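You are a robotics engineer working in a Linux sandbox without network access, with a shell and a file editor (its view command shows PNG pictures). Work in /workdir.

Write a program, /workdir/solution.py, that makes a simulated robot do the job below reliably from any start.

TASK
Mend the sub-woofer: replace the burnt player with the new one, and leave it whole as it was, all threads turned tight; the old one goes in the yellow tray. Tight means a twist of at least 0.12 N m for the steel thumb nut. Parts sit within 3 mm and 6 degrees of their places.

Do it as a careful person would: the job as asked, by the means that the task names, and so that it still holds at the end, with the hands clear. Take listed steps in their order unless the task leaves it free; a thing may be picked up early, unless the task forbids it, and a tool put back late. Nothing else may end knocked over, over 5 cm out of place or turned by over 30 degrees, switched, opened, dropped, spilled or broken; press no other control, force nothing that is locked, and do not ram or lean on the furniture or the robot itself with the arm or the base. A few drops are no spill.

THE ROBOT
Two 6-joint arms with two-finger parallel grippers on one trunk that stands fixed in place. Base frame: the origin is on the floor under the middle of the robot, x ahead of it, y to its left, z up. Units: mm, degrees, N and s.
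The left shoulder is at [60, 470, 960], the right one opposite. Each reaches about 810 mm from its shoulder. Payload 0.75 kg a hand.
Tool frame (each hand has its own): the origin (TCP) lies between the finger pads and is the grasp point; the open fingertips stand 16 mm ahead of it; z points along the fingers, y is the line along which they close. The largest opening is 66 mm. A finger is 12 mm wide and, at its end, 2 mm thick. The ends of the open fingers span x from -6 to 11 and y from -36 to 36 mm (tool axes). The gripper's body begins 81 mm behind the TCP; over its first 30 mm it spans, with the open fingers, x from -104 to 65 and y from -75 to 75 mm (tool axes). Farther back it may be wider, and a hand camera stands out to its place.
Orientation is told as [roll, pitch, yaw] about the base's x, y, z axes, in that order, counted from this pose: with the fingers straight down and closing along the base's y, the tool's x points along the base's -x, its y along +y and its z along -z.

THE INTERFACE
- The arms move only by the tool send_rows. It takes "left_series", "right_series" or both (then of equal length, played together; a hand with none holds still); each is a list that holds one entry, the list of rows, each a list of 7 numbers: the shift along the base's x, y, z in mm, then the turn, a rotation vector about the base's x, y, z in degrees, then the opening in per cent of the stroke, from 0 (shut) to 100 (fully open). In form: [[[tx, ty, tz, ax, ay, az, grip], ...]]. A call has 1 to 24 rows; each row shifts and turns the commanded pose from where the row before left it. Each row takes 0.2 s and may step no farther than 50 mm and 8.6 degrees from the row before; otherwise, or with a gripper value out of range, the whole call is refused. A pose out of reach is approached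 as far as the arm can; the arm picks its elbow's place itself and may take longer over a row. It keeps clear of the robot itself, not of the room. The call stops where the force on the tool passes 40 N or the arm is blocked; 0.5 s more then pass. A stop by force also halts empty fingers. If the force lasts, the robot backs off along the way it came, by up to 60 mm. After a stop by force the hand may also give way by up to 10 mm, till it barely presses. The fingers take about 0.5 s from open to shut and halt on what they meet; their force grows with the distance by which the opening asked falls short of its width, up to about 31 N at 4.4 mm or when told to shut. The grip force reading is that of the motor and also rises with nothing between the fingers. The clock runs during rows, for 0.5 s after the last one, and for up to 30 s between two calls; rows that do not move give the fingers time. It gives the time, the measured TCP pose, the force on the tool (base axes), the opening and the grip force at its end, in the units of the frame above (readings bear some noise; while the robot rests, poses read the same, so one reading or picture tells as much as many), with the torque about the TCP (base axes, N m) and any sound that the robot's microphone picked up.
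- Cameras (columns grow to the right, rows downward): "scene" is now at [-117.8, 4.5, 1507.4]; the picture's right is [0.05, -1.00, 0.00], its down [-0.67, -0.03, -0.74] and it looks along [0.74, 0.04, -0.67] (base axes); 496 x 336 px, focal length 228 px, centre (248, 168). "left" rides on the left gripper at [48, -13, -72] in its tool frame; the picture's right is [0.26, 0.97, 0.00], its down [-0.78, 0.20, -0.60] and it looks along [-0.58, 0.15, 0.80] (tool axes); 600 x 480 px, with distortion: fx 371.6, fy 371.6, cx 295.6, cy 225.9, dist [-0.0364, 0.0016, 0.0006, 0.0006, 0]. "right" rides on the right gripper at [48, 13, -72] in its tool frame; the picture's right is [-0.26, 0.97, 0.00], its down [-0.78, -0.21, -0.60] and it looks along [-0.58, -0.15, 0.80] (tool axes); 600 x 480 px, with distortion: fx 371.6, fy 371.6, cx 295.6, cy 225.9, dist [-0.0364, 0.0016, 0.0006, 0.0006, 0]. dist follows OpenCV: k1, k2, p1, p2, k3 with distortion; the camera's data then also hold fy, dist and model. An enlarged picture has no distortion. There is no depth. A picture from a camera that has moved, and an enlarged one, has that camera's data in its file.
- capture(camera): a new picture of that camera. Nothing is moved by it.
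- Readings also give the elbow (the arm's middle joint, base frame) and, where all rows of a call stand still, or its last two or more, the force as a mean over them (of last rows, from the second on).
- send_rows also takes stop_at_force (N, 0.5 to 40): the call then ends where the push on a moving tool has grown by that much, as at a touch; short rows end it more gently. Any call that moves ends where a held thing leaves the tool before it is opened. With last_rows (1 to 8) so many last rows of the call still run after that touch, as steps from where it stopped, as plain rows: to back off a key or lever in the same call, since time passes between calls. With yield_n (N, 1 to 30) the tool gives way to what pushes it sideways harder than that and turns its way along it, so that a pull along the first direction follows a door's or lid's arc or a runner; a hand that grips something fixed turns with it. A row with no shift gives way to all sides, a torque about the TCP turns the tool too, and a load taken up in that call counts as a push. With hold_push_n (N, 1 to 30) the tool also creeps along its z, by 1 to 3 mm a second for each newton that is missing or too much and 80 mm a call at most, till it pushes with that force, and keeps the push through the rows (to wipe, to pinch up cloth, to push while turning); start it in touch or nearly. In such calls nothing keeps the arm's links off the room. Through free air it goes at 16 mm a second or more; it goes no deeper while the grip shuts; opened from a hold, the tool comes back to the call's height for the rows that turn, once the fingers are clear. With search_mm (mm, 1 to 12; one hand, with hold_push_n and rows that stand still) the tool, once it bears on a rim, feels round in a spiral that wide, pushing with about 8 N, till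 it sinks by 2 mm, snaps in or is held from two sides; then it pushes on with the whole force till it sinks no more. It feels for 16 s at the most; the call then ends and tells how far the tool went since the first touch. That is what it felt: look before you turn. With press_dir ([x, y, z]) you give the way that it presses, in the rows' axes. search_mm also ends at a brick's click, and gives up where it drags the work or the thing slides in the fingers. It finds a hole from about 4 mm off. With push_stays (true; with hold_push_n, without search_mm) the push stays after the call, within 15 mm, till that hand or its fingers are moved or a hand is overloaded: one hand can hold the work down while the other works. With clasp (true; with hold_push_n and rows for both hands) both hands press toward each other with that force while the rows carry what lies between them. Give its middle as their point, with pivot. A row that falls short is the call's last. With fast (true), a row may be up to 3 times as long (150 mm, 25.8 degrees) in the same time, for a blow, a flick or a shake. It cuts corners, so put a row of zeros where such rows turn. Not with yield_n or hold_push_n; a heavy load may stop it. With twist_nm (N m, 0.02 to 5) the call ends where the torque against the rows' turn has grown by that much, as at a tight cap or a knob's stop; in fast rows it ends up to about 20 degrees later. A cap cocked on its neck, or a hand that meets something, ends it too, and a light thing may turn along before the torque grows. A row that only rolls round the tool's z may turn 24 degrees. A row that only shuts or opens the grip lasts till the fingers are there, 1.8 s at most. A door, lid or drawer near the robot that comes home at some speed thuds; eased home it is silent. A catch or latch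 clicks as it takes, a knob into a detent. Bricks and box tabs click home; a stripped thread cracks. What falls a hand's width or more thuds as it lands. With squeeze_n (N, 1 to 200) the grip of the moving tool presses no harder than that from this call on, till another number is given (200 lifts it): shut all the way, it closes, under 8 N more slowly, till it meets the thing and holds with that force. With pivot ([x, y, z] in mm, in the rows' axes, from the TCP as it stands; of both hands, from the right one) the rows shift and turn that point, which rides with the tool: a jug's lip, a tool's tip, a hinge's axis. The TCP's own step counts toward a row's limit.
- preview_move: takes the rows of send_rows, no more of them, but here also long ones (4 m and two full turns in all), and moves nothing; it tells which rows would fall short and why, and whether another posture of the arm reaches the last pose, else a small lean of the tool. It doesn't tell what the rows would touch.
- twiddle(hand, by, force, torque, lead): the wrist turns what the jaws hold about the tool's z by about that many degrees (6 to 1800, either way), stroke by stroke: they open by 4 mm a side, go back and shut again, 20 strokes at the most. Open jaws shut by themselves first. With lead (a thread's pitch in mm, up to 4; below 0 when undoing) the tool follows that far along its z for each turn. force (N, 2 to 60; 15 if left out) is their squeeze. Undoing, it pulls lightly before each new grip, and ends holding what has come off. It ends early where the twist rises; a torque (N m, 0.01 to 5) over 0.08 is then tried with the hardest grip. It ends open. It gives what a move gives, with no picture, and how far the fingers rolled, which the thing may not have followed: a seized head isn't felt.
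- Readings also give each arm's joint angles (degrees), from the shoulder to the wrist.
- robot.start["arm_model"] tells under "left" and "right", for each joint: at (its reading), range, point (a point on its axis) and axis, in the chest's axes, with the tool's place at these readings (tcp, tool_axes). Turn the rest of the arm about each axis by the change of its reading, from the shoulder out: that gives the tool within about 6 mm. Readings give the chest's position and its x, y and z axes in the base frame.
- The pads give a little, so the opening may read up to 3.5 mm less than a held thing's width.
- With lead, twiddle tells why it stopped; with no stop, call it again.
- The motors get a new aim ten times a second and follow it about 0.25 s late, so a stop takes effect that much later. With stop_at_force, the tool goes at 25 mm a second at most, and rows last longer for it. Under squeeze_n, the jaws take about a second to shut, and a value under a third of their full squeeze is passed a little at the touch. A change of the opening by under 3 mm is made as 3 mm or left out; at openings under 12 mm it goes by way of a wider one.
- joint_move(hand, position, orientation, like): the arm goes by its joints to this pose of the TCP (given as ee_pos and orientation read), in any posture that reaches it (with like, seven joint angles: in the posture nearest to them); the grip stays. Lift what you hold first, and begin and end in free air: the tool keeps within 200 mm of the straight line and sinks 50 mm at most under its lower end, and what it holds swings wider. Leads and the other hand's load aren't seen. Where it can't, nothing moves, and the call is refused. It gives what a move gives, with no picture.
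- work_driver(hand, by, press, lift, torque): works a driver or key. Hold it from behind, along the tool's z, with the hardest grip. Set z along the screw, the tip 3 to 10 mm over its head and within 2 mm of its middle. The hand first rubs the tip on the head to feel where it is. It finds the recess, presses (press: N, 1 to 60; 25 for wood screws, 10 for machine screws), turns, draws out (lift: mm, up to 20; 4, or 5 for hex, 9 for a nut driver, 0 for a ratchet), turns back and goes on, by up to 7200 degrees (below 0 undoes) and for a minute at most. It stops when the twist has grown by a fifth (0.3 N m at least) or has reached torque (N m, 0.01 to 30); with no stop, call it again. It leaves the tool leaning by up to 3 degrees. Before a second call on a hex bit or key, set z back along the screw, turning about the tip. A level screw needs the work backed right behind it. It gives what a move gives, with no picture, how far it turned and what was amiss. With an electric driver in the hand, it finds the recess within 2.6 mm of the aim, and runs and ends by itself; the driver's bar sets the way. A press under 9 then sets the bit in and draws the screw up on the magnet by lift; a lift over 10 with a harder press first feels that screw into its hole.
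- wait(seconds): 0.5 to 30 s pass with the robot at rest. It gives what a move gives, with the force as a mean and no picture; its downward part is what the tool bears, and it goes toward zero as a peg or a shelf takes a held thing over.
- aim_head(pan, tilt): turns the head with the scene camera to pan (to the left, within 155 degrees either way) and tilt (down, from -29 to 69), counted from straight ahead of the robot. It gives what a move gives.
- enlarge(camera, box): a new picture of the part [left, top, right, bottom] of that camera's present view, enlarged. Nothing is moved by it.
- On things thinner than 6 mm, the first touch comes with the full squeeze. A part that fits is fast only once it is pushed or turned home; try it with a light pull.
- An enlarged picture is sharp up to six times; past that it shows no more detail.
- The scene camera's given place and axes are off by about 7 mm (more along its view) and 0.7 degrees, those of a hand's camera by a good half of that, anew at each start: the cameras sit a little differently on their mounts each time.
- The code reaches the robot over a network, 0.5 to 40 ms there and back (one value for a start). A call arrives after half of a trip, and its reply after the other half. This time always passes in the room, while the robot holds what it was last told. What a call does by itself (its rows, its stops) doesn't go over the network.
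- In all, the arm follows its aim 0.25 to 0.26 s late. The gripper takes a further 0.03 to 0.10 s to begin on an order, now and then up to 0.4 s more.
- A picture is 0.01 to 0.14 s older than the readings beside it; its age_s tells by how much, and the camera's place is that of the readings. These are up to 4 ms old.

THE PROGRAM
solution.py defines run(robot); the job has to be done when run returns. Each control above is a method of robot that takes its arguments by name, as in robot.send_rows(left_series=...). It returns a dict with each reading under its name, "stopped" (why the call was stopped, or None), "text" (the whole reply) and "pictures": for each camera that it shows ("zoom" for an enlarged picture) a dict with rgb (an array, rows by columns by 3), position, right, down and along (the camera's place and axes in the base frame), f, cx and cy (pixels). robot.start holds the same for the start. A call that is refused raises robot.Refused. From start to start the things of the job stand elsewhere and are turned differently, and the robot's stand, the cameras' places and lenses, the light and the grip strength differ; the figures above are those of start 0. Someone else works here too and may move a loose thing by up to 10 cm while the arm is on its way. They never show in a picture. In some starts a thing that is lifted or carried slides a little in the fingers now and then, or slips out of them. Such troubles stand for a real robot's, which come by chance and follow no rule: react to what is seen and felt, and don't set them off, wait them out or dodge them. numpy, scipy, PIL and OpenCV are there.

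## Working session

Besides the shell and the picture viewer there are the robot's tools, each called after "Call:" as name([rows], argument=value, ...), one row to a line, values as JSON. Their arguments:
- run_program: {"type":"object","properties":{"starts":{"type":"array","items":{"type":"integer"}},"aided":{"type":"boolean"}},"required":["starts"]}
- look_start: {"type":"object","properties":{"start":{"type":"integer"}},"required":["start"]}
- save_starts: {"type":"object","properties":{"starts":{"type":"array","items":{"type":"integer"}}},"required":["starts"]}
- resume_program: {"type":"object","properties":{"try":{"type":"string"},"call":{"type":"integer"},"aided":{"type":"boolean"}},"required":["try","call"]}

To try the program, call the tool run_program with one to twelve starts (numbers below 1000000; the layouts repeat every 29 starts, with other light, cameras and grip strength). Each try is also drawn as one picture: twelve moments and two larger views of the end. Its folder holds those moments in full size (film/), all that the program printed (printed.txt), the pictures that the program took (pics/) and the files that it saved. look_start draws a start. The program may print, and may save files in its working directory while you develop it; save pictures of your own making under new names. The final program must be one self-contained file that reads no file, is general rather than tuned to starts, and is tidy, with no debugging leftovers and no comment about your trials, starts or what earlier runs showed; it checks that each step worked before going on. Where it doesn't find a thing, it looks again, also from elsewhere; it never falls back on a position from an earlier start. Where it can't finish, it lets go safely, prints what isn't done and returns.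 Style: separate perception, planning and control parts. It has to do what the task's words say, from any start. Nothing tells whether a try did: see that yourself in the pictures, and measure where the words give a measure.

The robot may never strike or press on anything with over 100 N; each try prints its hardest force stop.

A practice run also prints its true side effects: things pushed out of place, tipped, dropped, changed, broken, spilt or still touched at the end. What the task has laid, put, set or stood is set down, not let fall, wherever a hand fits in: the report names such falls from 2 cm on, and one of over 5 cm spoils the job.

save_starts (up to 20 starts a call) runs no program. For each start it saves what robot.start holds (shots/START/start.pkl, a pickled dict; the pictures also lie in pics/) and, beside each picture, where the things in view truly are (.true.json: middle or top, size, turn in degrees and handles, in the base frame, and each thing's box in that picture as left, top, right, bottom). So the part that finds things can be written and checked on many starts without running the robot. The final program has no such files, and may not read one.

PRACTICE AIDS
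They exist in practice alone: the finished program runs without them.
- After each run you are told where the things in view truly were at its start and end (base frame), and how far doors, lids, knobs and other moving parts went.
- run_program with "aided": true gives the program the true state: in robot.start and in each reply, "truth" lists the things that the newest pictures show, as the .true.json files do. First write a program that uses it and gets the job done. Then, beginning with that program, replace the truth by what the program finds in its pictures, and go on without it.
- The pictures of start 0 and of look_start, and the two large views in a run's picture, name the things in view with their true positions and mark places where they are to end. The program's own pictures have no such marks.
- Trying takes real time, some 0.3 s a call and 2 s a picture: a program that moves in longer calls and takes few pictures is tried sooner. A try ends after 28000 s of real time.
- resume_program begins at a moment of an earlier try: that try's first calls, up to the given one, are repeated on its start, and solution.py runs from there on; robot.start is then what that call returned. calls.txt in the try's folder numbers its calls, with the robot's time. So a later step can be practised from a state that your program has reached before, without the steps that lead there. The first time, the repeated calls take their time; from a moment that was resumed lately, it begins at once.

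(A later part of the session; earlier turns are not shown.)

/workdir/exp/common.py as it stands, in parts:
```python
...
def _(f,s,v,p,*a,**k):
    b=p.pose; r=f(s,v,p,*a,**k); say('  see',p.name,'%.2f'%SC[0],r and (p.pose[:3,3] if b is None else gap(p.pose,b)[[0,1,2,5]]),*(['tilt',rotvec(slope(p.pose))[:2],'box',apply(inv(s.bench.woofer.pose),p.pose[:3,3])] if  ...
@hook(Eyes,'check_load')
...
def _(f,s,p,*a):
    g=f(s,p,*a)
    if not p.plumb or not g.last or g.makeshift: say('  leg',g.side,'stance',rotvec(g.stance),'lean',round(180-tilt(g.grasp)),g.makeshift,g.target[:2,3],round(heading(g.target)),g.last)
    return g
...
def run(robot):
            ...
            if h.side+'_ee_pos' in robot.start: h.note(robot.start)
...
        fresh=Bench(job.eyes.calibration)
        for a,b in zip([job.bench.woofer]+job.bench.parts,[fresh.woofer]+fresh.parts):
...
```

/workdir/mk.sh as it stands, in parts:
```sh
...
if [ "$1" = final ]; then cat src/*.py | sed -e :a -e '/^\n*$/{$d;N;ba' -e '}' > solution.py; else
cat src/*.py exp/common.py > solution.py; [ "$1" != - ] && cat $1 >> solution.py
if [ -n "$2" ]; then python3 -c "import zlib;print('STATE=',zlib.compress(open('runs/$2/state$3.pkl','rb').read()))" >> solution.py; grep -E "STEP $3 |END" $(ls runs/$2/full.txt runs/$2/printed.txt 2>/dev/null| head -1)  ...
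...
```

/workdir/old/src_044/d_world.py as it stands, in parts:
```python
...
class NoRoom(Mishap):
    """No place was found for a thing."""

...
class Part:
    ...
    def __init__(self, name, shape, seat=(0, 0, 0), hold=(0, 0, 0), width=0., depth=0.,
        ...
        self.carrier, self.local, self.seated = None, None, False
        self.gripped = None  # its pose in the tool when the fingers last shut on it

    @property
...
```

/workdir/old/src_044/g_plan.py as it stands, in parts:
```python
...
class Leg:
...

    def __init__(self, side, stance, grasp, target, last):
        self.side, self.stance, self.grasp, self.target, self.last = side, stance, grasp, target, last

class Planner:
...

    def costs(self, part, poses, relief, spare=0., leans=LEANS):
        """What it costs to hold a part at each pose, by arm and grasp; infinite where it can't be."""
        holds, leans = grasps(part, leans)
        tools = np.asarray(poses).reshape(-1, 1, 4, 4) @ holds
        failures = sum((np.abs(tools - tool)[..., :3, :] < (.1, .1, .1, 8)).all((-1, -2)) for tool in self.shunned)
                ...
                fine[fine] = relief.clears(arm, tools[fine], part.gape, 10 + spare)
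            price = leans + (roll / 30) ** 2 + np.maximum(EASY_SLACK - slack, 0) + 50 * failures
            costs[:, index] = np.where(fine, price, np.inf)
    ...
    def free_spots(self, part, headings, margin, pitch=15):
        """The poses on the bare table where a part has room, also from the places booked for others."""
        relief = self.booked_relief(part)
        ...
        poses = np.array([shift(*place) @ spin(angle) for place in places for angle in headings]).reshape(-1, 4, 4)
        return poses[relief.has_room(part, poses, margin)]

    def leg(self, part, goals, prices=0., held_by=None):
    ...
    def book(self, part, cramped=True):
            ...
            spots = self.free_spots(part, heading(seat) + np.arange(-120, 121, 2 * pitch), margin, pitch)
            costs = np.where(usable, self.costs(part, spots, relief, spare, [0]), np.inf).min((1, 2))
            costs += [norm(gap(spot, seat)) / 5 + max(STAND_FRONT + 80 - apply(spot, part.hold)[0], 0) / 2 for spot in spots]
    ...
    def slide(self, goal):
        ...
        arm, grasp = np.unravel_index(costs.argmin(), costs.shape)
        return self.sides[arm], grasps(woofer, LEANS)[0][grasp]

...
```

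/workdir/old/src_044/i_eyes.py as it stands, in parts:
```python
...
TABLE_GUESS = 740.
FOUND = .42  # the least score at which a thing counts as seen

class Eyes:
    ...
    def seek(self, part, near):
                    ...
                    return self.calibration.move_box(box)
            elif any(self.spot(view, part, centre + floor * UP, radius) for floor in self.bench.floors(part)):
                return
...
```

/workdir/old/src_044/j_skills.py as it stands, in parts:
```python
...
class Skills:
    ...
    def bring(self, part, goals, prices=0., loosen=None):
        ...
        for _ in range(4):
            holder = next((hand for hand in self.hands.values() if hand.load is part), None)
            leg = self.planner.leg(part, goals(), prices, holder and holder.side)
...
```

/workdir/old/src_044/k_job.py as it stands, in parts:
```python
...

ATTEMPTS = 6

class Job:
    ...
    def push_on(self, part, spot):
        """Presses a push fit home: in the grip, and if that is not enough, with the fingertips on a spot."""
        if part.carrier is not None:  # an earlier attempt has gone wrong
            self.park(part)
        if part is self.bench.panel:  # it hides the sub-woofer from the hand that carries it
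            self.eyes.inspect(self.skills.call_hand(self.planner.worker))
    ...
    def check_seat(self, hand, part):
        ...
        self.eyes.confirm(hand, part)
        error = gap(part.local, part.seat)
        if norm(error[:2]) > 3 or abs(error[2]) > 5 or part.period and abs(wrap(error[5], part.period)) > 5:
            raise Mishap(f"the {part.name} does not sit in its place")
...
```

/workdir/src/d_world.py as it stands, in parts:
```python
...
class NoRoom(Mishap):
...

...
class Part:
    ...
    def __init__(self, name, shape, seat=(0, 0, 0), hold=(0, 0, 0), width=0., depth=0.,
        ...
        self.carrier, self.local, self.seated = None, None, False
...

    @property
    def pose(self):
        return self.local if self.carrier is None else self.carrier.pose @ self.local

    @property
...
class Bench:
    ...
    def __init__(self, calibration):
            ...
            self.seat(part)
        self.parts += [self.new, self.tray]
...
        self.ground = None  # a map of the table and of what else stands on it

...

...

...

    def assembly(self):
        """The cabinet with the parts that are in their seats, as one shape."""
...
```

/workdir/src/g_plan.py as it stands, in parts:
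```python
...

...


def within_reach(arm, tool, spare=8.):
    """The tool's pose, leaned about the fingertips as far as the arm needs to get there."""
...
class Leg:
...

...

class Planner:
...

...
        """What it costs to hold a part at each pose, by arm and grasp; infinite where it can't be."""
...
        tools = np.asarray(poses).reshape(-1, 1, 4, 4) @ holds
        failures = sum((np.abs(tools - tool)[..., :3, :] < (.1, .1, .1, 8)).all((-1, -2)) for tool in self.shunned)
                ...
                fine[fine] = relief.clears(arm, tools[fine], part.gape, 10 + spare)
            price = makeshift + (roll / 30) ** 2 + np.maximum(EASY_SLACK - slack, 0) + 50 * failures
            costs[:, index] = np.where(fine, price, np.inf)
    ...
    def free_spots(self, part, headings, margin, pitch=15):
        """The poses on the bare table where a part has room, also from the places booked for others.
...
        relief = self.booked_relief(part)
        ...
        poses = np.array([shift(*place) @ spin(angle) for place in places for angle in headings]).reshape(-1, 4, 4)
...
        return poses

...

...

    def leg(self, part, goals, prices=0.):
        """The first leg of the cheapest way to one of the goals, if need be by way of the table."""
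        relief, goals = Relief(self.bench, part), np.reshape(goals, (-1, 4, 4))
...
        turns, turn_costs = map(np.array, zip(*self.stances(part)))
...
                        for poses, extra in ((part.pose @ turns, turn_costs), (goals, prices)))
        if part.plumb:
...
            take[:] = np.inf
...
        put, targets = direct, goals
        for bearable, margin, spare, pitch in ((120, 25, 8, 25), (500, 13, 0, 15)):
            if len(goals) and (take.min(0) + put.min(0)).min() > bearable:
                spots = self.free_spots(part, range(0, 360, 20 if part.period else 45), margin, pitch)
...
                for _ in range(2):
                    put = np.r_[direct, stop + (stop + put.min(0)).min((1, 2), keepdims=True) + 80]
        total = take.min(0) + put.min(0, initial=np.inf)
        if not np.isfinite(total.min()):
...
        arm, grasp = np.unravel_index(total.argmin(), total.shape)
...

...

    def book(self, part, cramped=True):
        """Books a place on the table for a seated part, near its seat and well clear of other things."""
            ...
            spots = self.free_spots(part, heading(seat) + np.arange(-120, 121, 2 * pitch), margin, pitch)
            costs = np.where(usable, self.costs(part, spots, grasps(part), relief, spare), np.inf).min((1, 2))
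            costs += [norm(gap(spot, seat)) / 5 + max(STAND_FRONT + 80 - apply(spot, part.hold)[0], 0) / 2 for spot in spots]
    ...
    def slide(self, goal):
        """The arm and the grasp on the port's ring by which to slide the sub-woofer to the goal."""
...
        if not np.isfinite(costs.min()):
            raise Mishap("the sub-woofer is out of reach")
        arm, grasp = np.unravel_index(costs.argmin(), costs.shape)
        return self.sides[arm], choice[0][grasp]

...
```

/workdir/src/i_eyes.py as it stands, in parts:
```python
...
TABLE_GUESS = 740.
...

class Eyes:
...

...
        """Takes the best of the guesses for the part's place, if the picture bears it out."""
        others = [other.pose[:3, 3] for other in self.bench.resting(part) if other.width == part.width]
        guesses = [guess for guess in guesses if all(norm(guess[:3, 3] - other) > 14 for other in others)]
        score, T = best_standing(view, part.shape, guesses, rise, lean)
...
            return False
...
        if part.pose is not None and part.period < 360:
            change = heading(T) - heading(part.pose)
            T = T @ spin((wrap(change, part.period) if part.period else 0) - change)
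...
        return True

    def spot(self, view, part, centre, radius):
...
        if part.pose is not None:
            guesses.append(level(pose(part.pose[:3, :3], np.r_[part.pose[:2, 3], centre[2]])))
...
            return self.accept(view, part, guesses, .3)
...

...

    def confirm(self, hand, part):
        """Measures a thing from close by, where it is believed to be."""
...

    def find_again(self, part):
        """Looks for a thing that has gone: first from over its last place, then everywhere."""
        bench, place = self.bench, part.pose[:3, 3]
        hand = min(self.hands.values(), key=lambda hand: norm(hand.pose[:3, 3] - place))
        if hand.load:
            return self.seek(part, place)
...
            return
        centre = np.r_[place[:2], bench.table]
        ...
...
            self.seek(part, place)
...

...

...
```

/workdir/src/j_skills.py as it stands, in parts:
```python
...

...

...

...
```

View /workdir/view/a.jpg

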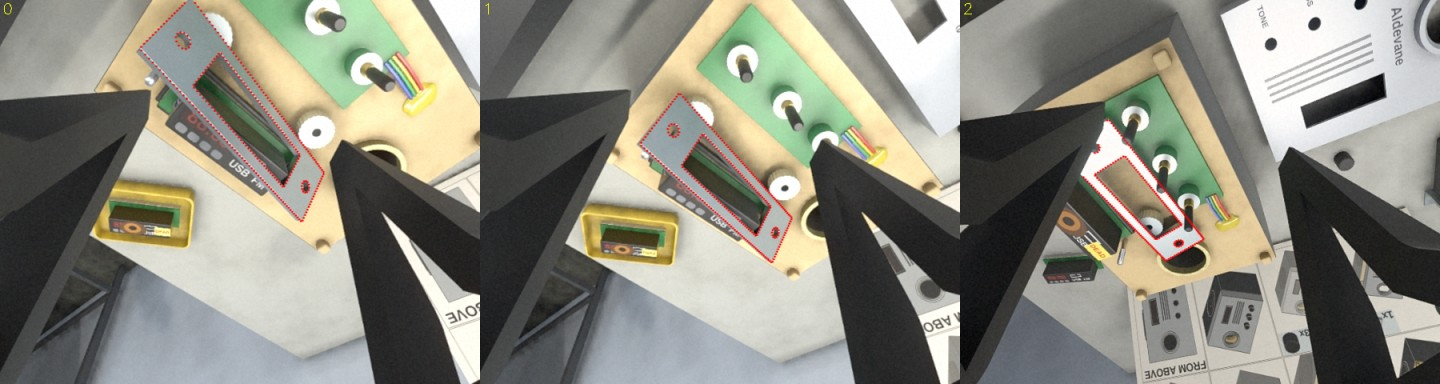

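```bash
cd /workdir && cat > /tmp/e.py <<'E'
exec(open('tools/ed.py').read())
f='src/d_world.py'
cut(f,"    def room_under(self","    def assembly(self",'''    def on_table(self, part):
        return part.carrier is None and tilt(part.pose) < 8 and part.pose[2, 3] < self.table + 12

    def off_seat(self, part, T=None):
        """The shift and the turn by which a part, or a pose of it, is out of its seat."""
        return gap(part.pose if T is None else T, self.woofer.pose @ part.seat)

''')
sub(f,"        self.gripped = None  # its pose in the tool when the fingers last shut on it\n","        self.leg, self.gripped = None, None  # the plan by which it was last taken, and its pose in the tool then\n")
sub(f,'''    """No place was found for a thing."""''','''    """No place was found for a thing, or no way to get it there."""''')

f='src/g_plan.py'
cut(f,"def grasps(","def within_reach(",'''def grasps(part, leans=(0,), slides=(0,), rocks=(0,)):
    """The tool's poses on a part, and how much of a makeshift each is. The tool may lean
    about the closing line, be slid along the part, and be rocked about the part's length."""
    choices, poses = grid(part.closings, leans, slides, rocks), []
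    for closing, lean, slide, rock in choices:
        rise = 4 * np.cos(np.radians(lean)) + 5 * abs(np.sin(np.radians(lean)))
        poses.append(shift(*part.hold + (slide, 0, rise)) @ pose(turn((rock, 0, 0))) @ spin(closing)
                     @ pose(FINGERS_DOWN @ turn((0, lean, 0))) @ shift(-1.5, 0, 4 - TIP + np.radians(abs(rock)) * part.width / 2))
    return np.array(poses), np.abs(choices[:, 1:]) @ (1, 1, 2)


''')
sub(f,'''    def __init__(self, side, stance, grasp, target, last):
        self.side, self.stance, self.grasp, self.target, self.last = side, stance, grasp, target, last''','''    def __init__(self, side, stance, grasp, makeshift, target, last):
        self.side, self.stance, self.grasp, self.makeshift = side, stance, grasp, makeshift
        self.target, self.last = target, last''')
sub(f,'''    def costs(self, part, poses, relief, spare=0., leans=LEANS):''','''    def costs(self, part, poses, choice, relief, spare=0.):''')
sub(f,"        holds, leans = grasps(part, leans)\n        tools = np","        holds, makeshift = choice\n        tools = np")
sub(f,"price = leans + (roll","price = makeshift + (roll")
sub(f,'''        return poses[relief.has_room(part, poses, margin)]
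''','''        poses = poses[relief.has_room(part, poses, margin)]
        if part is self.bench.frame and self.bench.on_table(self.bench.panel):
            return np.r_[poses, [self.bench.panel.pose @ shift(-36, 0, PANEL_TOP - DECK) @ spin(angle) for angle in headings]]
        return poses
''')
sub(f,'''"""The poses on the bare table where a part has room, also from the places booked for others."""''','''"""The poses on the bare table where a part has room, also from the places booked for others.
        The clamp frame can lie on the face panel as well."""''')
cut(f,"    def leg(self","    def book(self",'''    def choice(self, part, relief):
        """The grasps worth weighing for a part; the last is the one by which a hand holds it, if one does."""
        choices = [grasps(part, LEANS)]
        if part.held:
            choices.append(([part.leg.grasp], [part.leg.makeshift]))
        elif part is self.bench.frame and not part.seated:
            more = grasps(part, LEANS, (0, -12, 12, -24, 24, -36, 36), (0, -8, 8, -16, 16))
            best = self.eased_costs(part, [part.pose], more, relief).min((0, 1)).argsort()[:12]
            choices.append([column[best] for column in more])
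        return [np.concatenate(column) for column in zip(*choices)]

    def eased_costs(self, *question):
        return np.minimum(self.costs(*question), self.costs(*question, -6) + 60)

    def leg(self, part, goals, prices=0.):
        """The first leg of the cheapest way to one of the goals, if need be by way of the table."""
        relief, goals = Relief(self.bench, part), np.reshape(goals, (-1, 4, 4))
        holds, makeshift = choice = self.choice(part, relief)
        turns, turn_costs = map(np.array, zip(*self.stances(part)))
        take, direct = (self.eased_costs(part, poses, choice, relief) + np.reshape(extra, (-1, 1, 1))
                        for poses, extra in ((part.pose @ turns, turn_costs), (goals, prices)))
        if part.plumb:
            take[..., (makeshift > 0) & part.seated] = np.inf
            direct[..., (makeshift > 0) & any(norm(self.bench.off_seat(part, goal)[:3]) < 10 for goal in goals[:1])] = np.inf
        if part.held:
            take[:] = np.inf
            take[0, self.sides.index(part.leg.side), -1] = 0
        put, targets = direct, goals
        for bearable, margin, spare, pitch in ((120, 25, 8, 25), (500, 13, 0, 15)):
            if len(goals) and (take.min(0) + put.min(0)).min() > bearable:
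                spots = self.free_spots(part, range(0, 360, 20 if part.period else 45), margin, pitch)
                stop, targets = self.costs(part, spots, choice, relief, spare), np.r_[goals, spots]
                for _ in range(2):
                    put = np.r_[direct, stop + (stop + put.min(0)).min((1, 2), keepdims=True) + 80]
        total = take.min(0) + put.min(0, initial=np.inf)
        if not np.isfinite(total.min()):
            raise NoRoom(f"no way was found to move the {part.name}")
        arm, grasp = np.unravel_index(total.argmin(), total.shape)
        stance, target = take[:, arm, grasp].argmin(), put[:, arm, grasp].argmin()
        return Leg(self.sides[arm], turns[stance], holds[grasp], makeshift[grasp], targets[target], target < len(goals))

    def deepened(self, arm, part, hold):
        """A grasp that goes past the underside of the thin clamp frame, as far as there is room."""
        if part is not self.bench.frame:
            return hold
        holds = np.array([hold @ shift(z=depth) for depth in (4.5, 2, 0)])
        free = Relief(self.bench, part).clears(arm, shift(z=-3) @ part.pose @ holds[:-1], part.gape, 4)
        return holds[np.argmax([*free, True])]

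''')
sub(f,"self.costs(part, spots, relief, spare, [0])","self.costs(part, spots, grasps(part), relief, spare)")
cut(f,"        woofer = self.bench.woofer\n        costs = self.costs(woofer","        if not np.isfinite(costs.min()):\n            raise Mishap(\"the sub-woofer is out",'''        woofer, choice = self.bench.woofer, grasps(self.bench.woofer, LEANS)
        costs = (self.costs(woofer, [woofer.pose], choice, Relief(self.bench))
                 + self.costs(woofer, [goal], choice, Relief(self.bench, woofer)))[0]
''')
sub(f,"grasps(woofer, LEANS)[0][grasp]","choice[0][grasp]")
f='src/d_world.py'
sub(f,'''    @property
    def proud(self):''','''    @property
    def held(self):
        return self.carrier is not None and not isinstance(self.carrier, Part)

    @property
    def proud(self):''')

f='src/j_skills.py'
sub(f,'''        hand.settle(part.pose @ shift(z=-self.bench.room_under(part)) @ hold, 1.3 if part.period else .8, 1.2)
''','''        goal, across = part.pose @ self.planner.deepened(hand.arm, part, hold), 1.3 if part.period else .8
        if part.gape < part.width + 10:
            hand.settle(shift(z=over + 4) @ goal, across, 3)
            across = 2.2
        hand.settle(goal, across, 1.2)
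''')
cut(f,"            holder = next(","            if leg.last:",'''            leg = self.planner.leg(part, goals(), prices)
            hand = self.call_hand(leg.side)
            if part.carrier is None:
                self.eyes.locate(hand, part)
                leg = self.planner.leg(part, goals(), prices)
                hand = self.call_hand(leg.side)
            if not part.held:
                part.leg = leg
                (loosen if part.seated and loosen else self.pick)(hand, part, leg.grasp)
                leg = self.planner.leg(part, goals(), prices)
''')
sub(f,'''    def unplug(self''','''    def pick(self, hand, part, hold):
        stance = part.leg.stance
        self.planner.shunned.append(part.pose @ stance @ hold)
        self.grasp(hand, part, stance @ hold)
        part.local = part.local @ stance
        self.size_up(hand, part, hold)
        self.lift(hand, part, part.depth + 1 if part.seated else 5)
        self.planner.shunned.pop()

    def unplug(self''')
sub(f,'''        self.let_go(hand, part)

    def bring(''','''        self.let_go(hand, part)
        if tilt(hand.pose) < 165:
            self.eyes.look_at(hand, apply(part.pose, part.height * UP), 160)

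    def bring(''')

f='src/i_eyes.py'
sub(f,"FOUND = .42  # the least score at which a thing counts as seen","FOUND, SURE = .42, .6  # the least scores at which a thing counts as seen, and as found where it wasn't expected")
cut(f,"    def accept(self","    def confirm(self",'''    def accept(self, view, part, guesses, rise, lean=.7, least=FOUND):
        """Takes the best of the guesses for the part's place, if the picture bears it out."""
        others = [other.pose[:3, 3] for other in self.bench.resting(part) if other.width == part.width]
        guesses = [guess for guess in guesses if all(norm(guess[:3, 3] - other) > 14 for other in others)]
        score, T = best_standing(view, part.shape, guesses, rise, lean)
        if score < least:
            return False
        T = level(T) @ slope(T) if part in self.bench.flat else level(T)
        if part.pose is not None and part.period < 360:
            change = heading(T) - heading(part.pose)
            T = T @ spin((wrap(change, part.period) if part.period else 0) - change)
        aboard = T[2, 3] > self.bench.table + DECK - 10 and part is not self.bench.panel
        part.place(T, self.bench.woofer if aboard else None)
        return True

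    def spot(self, view, part, centre, radius):
        """Looks for a part that stands within the radius of the centre and at its level, or that lies as before."""
        guesses = overhead_guesses(view, part.shape, centre, radius, np.arange(0, part.period or 1, 5))
        if part.pose is not None:
            guesses.append(level(pose(part.pose[:3, :3], np.r_[part.pose[:2, 3], centre[2]])))
        if part not in self.bench.flat:
            return self.accept(view, part, guesses, .3)
        return self.accept(view, part, guesses + guesses_near(view, part.shape, part.pose), 1, 2, (FOUND + SURE) / 2)

    def search(self, view, part, centre, radius):
        """Looks for a part at every level over a place of the table, and for a flat one also askew."""
        if part not in self.bench.flat:
            return any(self.spot(view, part, centre + floor * UP, radius) for floor in self.bench.floors(part))
        centres = [centre + height * UP for height in (0, 28, 55, DECK + 2, DECK + 25)]
        return self.accept(view, part, askew_guesses(view, part.shape, centres, radius, np.arange(0, part.period, 5)), 10, 8, SURE)

''')
cut(f,"    def find_again(self","    def seek(self",'''    def find_again(self, part):
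        """Looks for a thing that has gone: first from over its last place, then everywhere."""
        bench, place = self.bench, part.pose[:3, 3]
        hand = min(self.hands.values(), key=lambda hand: norm(hand.pose[:3, 3] - place))
        if hand.load:
            return self.seek(part, place)
        if part is not bench.panel and norm(bench.off_seat(part)[:2]) < 30 and self.in_seat(hand, part):
            return
        centre = np.r_[place[:2], bench.table]
        views = (self.look_at(hand, centre + 50 * UP, 230 + part.half[0], *station) for station in ((0, 0), (60, 10), (-60, 10)))
        if not any(self.search(view, part, centre, 120) for view in views):
            self.seek(part, place)
        off = bench.off_seat(part)
        if norm(off[:2]) < 12 and (not part.period or part is bench.panel and off[2] < 6):
            bench.seat(part, THREAD_LENGTH * (part in bench.nuts))

    def in_seat(self, hand, part):
        """Finds the sub-woofer anew, and tells whether the part is in its seat there."""
        bench, place = self.bench, part.pose
        try:
            view = self.sight(hand, self.look_at(hand, np.r_[place[:2, 3], bench.table + DECK], 190))
        except Lost:
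            self.seek(bench.woofer, place[:3, 3])
            return True
        if part is bench.woofer:
            return True
        if not part.seated:
            bench.seat(part, THREAD_LENGTH * (part in bench.nuts))
        score, T = best_standing(view, part.shape, [part.pose])
        if score < FOUND - .1 or norm(gap(T, part.pose)[:3]) > 3:
            part.place(place)
        return part.seated

''')
sub(f,"elif any(self.spot(view, part, centre + floor * UP, radius) for floor in self.bench.floors(part)):","elif self.search(view, part, centre, radius):")
cut(f,"        if standing:\n","        fit = max((refine(view, part.shape, camera @ held",'''        if standing:
            spread, starts = (2.5, .6, .15, .4, .6, 1.5), grid((0, -3, 3), [0], [0], [0])
        elif part is self.bench.panel:
            spread, starts = (1, .3, 2, 2, 5, 4), grid([0], (0, 3), (0, -5, 5), (0, -3, 3, -6, 6))
        elif part.period:
            spread, starts = (2, .3, 2, 1, 5, 1.5), grid((0, -3, 3), (0, 3, 6), (0, -5, 5), [0])
        else:
            spread, starts = (.3, .2, 1, .2, .4, 1), grid([0], (0, 2.5, 5), [0], [0])
        starts = [camera @ pads @ motion((x, 0, z, 0, swing, roll)) @ inv(pads) @ held for x, z, swing, roll in starts]
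''')
sub('src/d_world.py',"        self.parts += [self.new, self.tray]\n","        self.parts += [self.new, self.tray]\n        self.flat = [self.panel, self.frame]\n")

f='src/k_job.py'
sub(f,"ATTEMPTS = 6","ATTEMPTS = 8")
sub(f,'''        self.eyes.review(self.unhindered(book)[:3, 3])
        self.lay(part, None, [self.unhindered(book)], loosen=self.skills.unplug)''','''        if not self.bench.on_table(part):
            self.eyes.review(self.unhindered(book)[:3, 3])
            self.lay(part, None, [self.unhindered(book)], loosen=self.skills.unplug)''')
sub(f,'''        if part.carrier is not None:  # an earlier attempt has gone wrong
            self.park(part)
''','''        self.park(part)  # where an earlier attempt has gone wrong
''')
cut(f,"        propped = shift(-52","    def discard(self):",'''        frame, propped = self.bench.frame, shift(-52, 0, 5.7) @ pose(turn((0, -5.15, 0)))
        places = [shift(*PORT, PANEL_TOP - DECK) @ spin(aside) @ propped @ spin(angle) for aside, angle in grid((-22, 22), (0, 180))]
        if frame.seated:
            with suppress(NoRoom):
                self.lay(frame, self.bench.panel, places)
        if frame.carrier is not None:
            self.skills.put_aside(frame)

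''')
sub(f,"        error = gap(part.local, part.seat)\n","        error = self.bench.off_seat(part)\n")
f='exp/common.py'
sub(f,"if not p.plumb or not g.last: say('  leg',g.side,'stance',rotvec(g.stance),'lean',round(180-tilt(g.grasp))","if not p.plumb or not g.last or g.makeshift: say('  leg',g.side,'stance',rotvec(g.stance),'lean',round(180-tilt(g.grasp)),g.makeshift")
sub(f,"gap(p.pose,b)[[0,1,2,5]])); return r","gap(p.pose,b)[[0,1,2,5]]),*(['tilt',rotvec(slope(p.pose))[:2],'box',apply(inv(s.bench.woofer.pose),p.pose[:3,3])] if r and (tilt(p.pose)>7 or len(a)>2 and a[1]==10) else [])); return r")
sub(f,"        job.planner.shunned=[]\n","        job.planner.shunned=[]; job.bench.flat=[job.bench.panel,job.bench.frame]\n")
E
python3 /tmp/e.py; cat > exp/drop.py <<'E'
ATTEMPTS=6
DONE=set(); RNG=np.random.default_rng()
DROPS={'5':(5,160),'8':(-35,110),'11':(-35,110),'15':(5,160)}
@hook(Hand,'come_down')
def _(f,h,way,aim):
    k=CTX[-1]
    if h.load and k in DROPS and k not in DONE and len(way)>10:
        box=h.calibration.box(); y=RNG.uniform(*DROPS[k]); ys=np.array([(inv(box)@w@inv(h.read)@h.load.pose)[1,3] for w in way])
        ys=np.array([(inv(box)@shift(*gap(h.pose,h.read)[:3])@w@pose((inv(h.read)@h.pose)[:3,:3])@h.load.local)[1,3] for w in way])
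        c=np.flatnonzero((ys[:-1]-y)*(ys[1:]-y)<0)
        if len(c):
            DONE.add(k); i=c[0]; s=(y-ys[i])/(ys[i+1]-ys[i]); h.follow(way[:i+1]+[moved(way[i],s*gap(way[i+1],way[i]))],0)
            say('** DROP',h.load.name,apply(inv(box),h.load.pose[:3,3])); h.send([STILL]*5,[min(100,(h.opening+6)/.66)]*2+[0.]*3)
    return f(h,way,aim)
@hook(Eyes,'find_again')
def _(f,s,p):
    try: f(s,p)
    finally:
        t=[t for t in PX.truth or [] if p.name[-5:] in t['name'] and 'centre' in t]; B=inv(s.bench.woofer.pose)
        if p in s.bench.flat: say('** found',apply(B@p.pose,p.height/2*UP).round(),rotvec(slope(p.pose))[:2].round(),round(heading(B@p.pose)),'true',*[(apply(B,t['centre']).round(),t.get('tilt')) for t in t])
E
./mk.sh exp/drop.py; sed -n 1,12p tools/dry.py | cut -c1-200; timeout 500 python3 tools/dry.py 047_start9 047_start22 2>&1 | tail -12 | cut -c1-200
```

```text
exec(open('/workdir/tools/st.py').read())
ims=[]
for run in sys.argv[1:]:
    job=state(run,1); b=job.bench; P=job.planner; out=[run]
    for p in (b.tray,b.new): p.local[2,3]=b.table
    def lay(part,base,places,prices=0.,loosen=None):
        for k in range(4):
            g=P.leg(part,base.pose@np.array(places) if base else places,prices); part.place(g.target,b.woofer if base is b.woofer and g.last else None)
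            if not part.plumb or not g.last or g.side!=P.worker: out.append('%s:%s%d/%d%s'%(part.name[:5],g.side[0],180-tilt(g.grasp),norm(rotvec(g.stance)),'' if g.last else '>'))
            if g.last: return
        raise Mishap('relay')
    def slide(goal): s,h=P.slide(goal); out.append('slide %s %s%d'%(gap(goal,b.woofer.pose)[:2].round(),s[0],180-tilt(h))); job.eyes.calibration.move_box(goal@shift(62,3)@spin(8)@shift(-66,0)); out.ap
l 047_start9 slide [-70.  55.] l19 sl58 burnt:l19/0 new p:l50/0 slide [ 73. -49.] l19 sl-27
l 047_start22 slide [-80.  95.] l30 sl49 burnt:r19/0 new p:r19/0 slide [ 83. -89.] l30 sl-70
```

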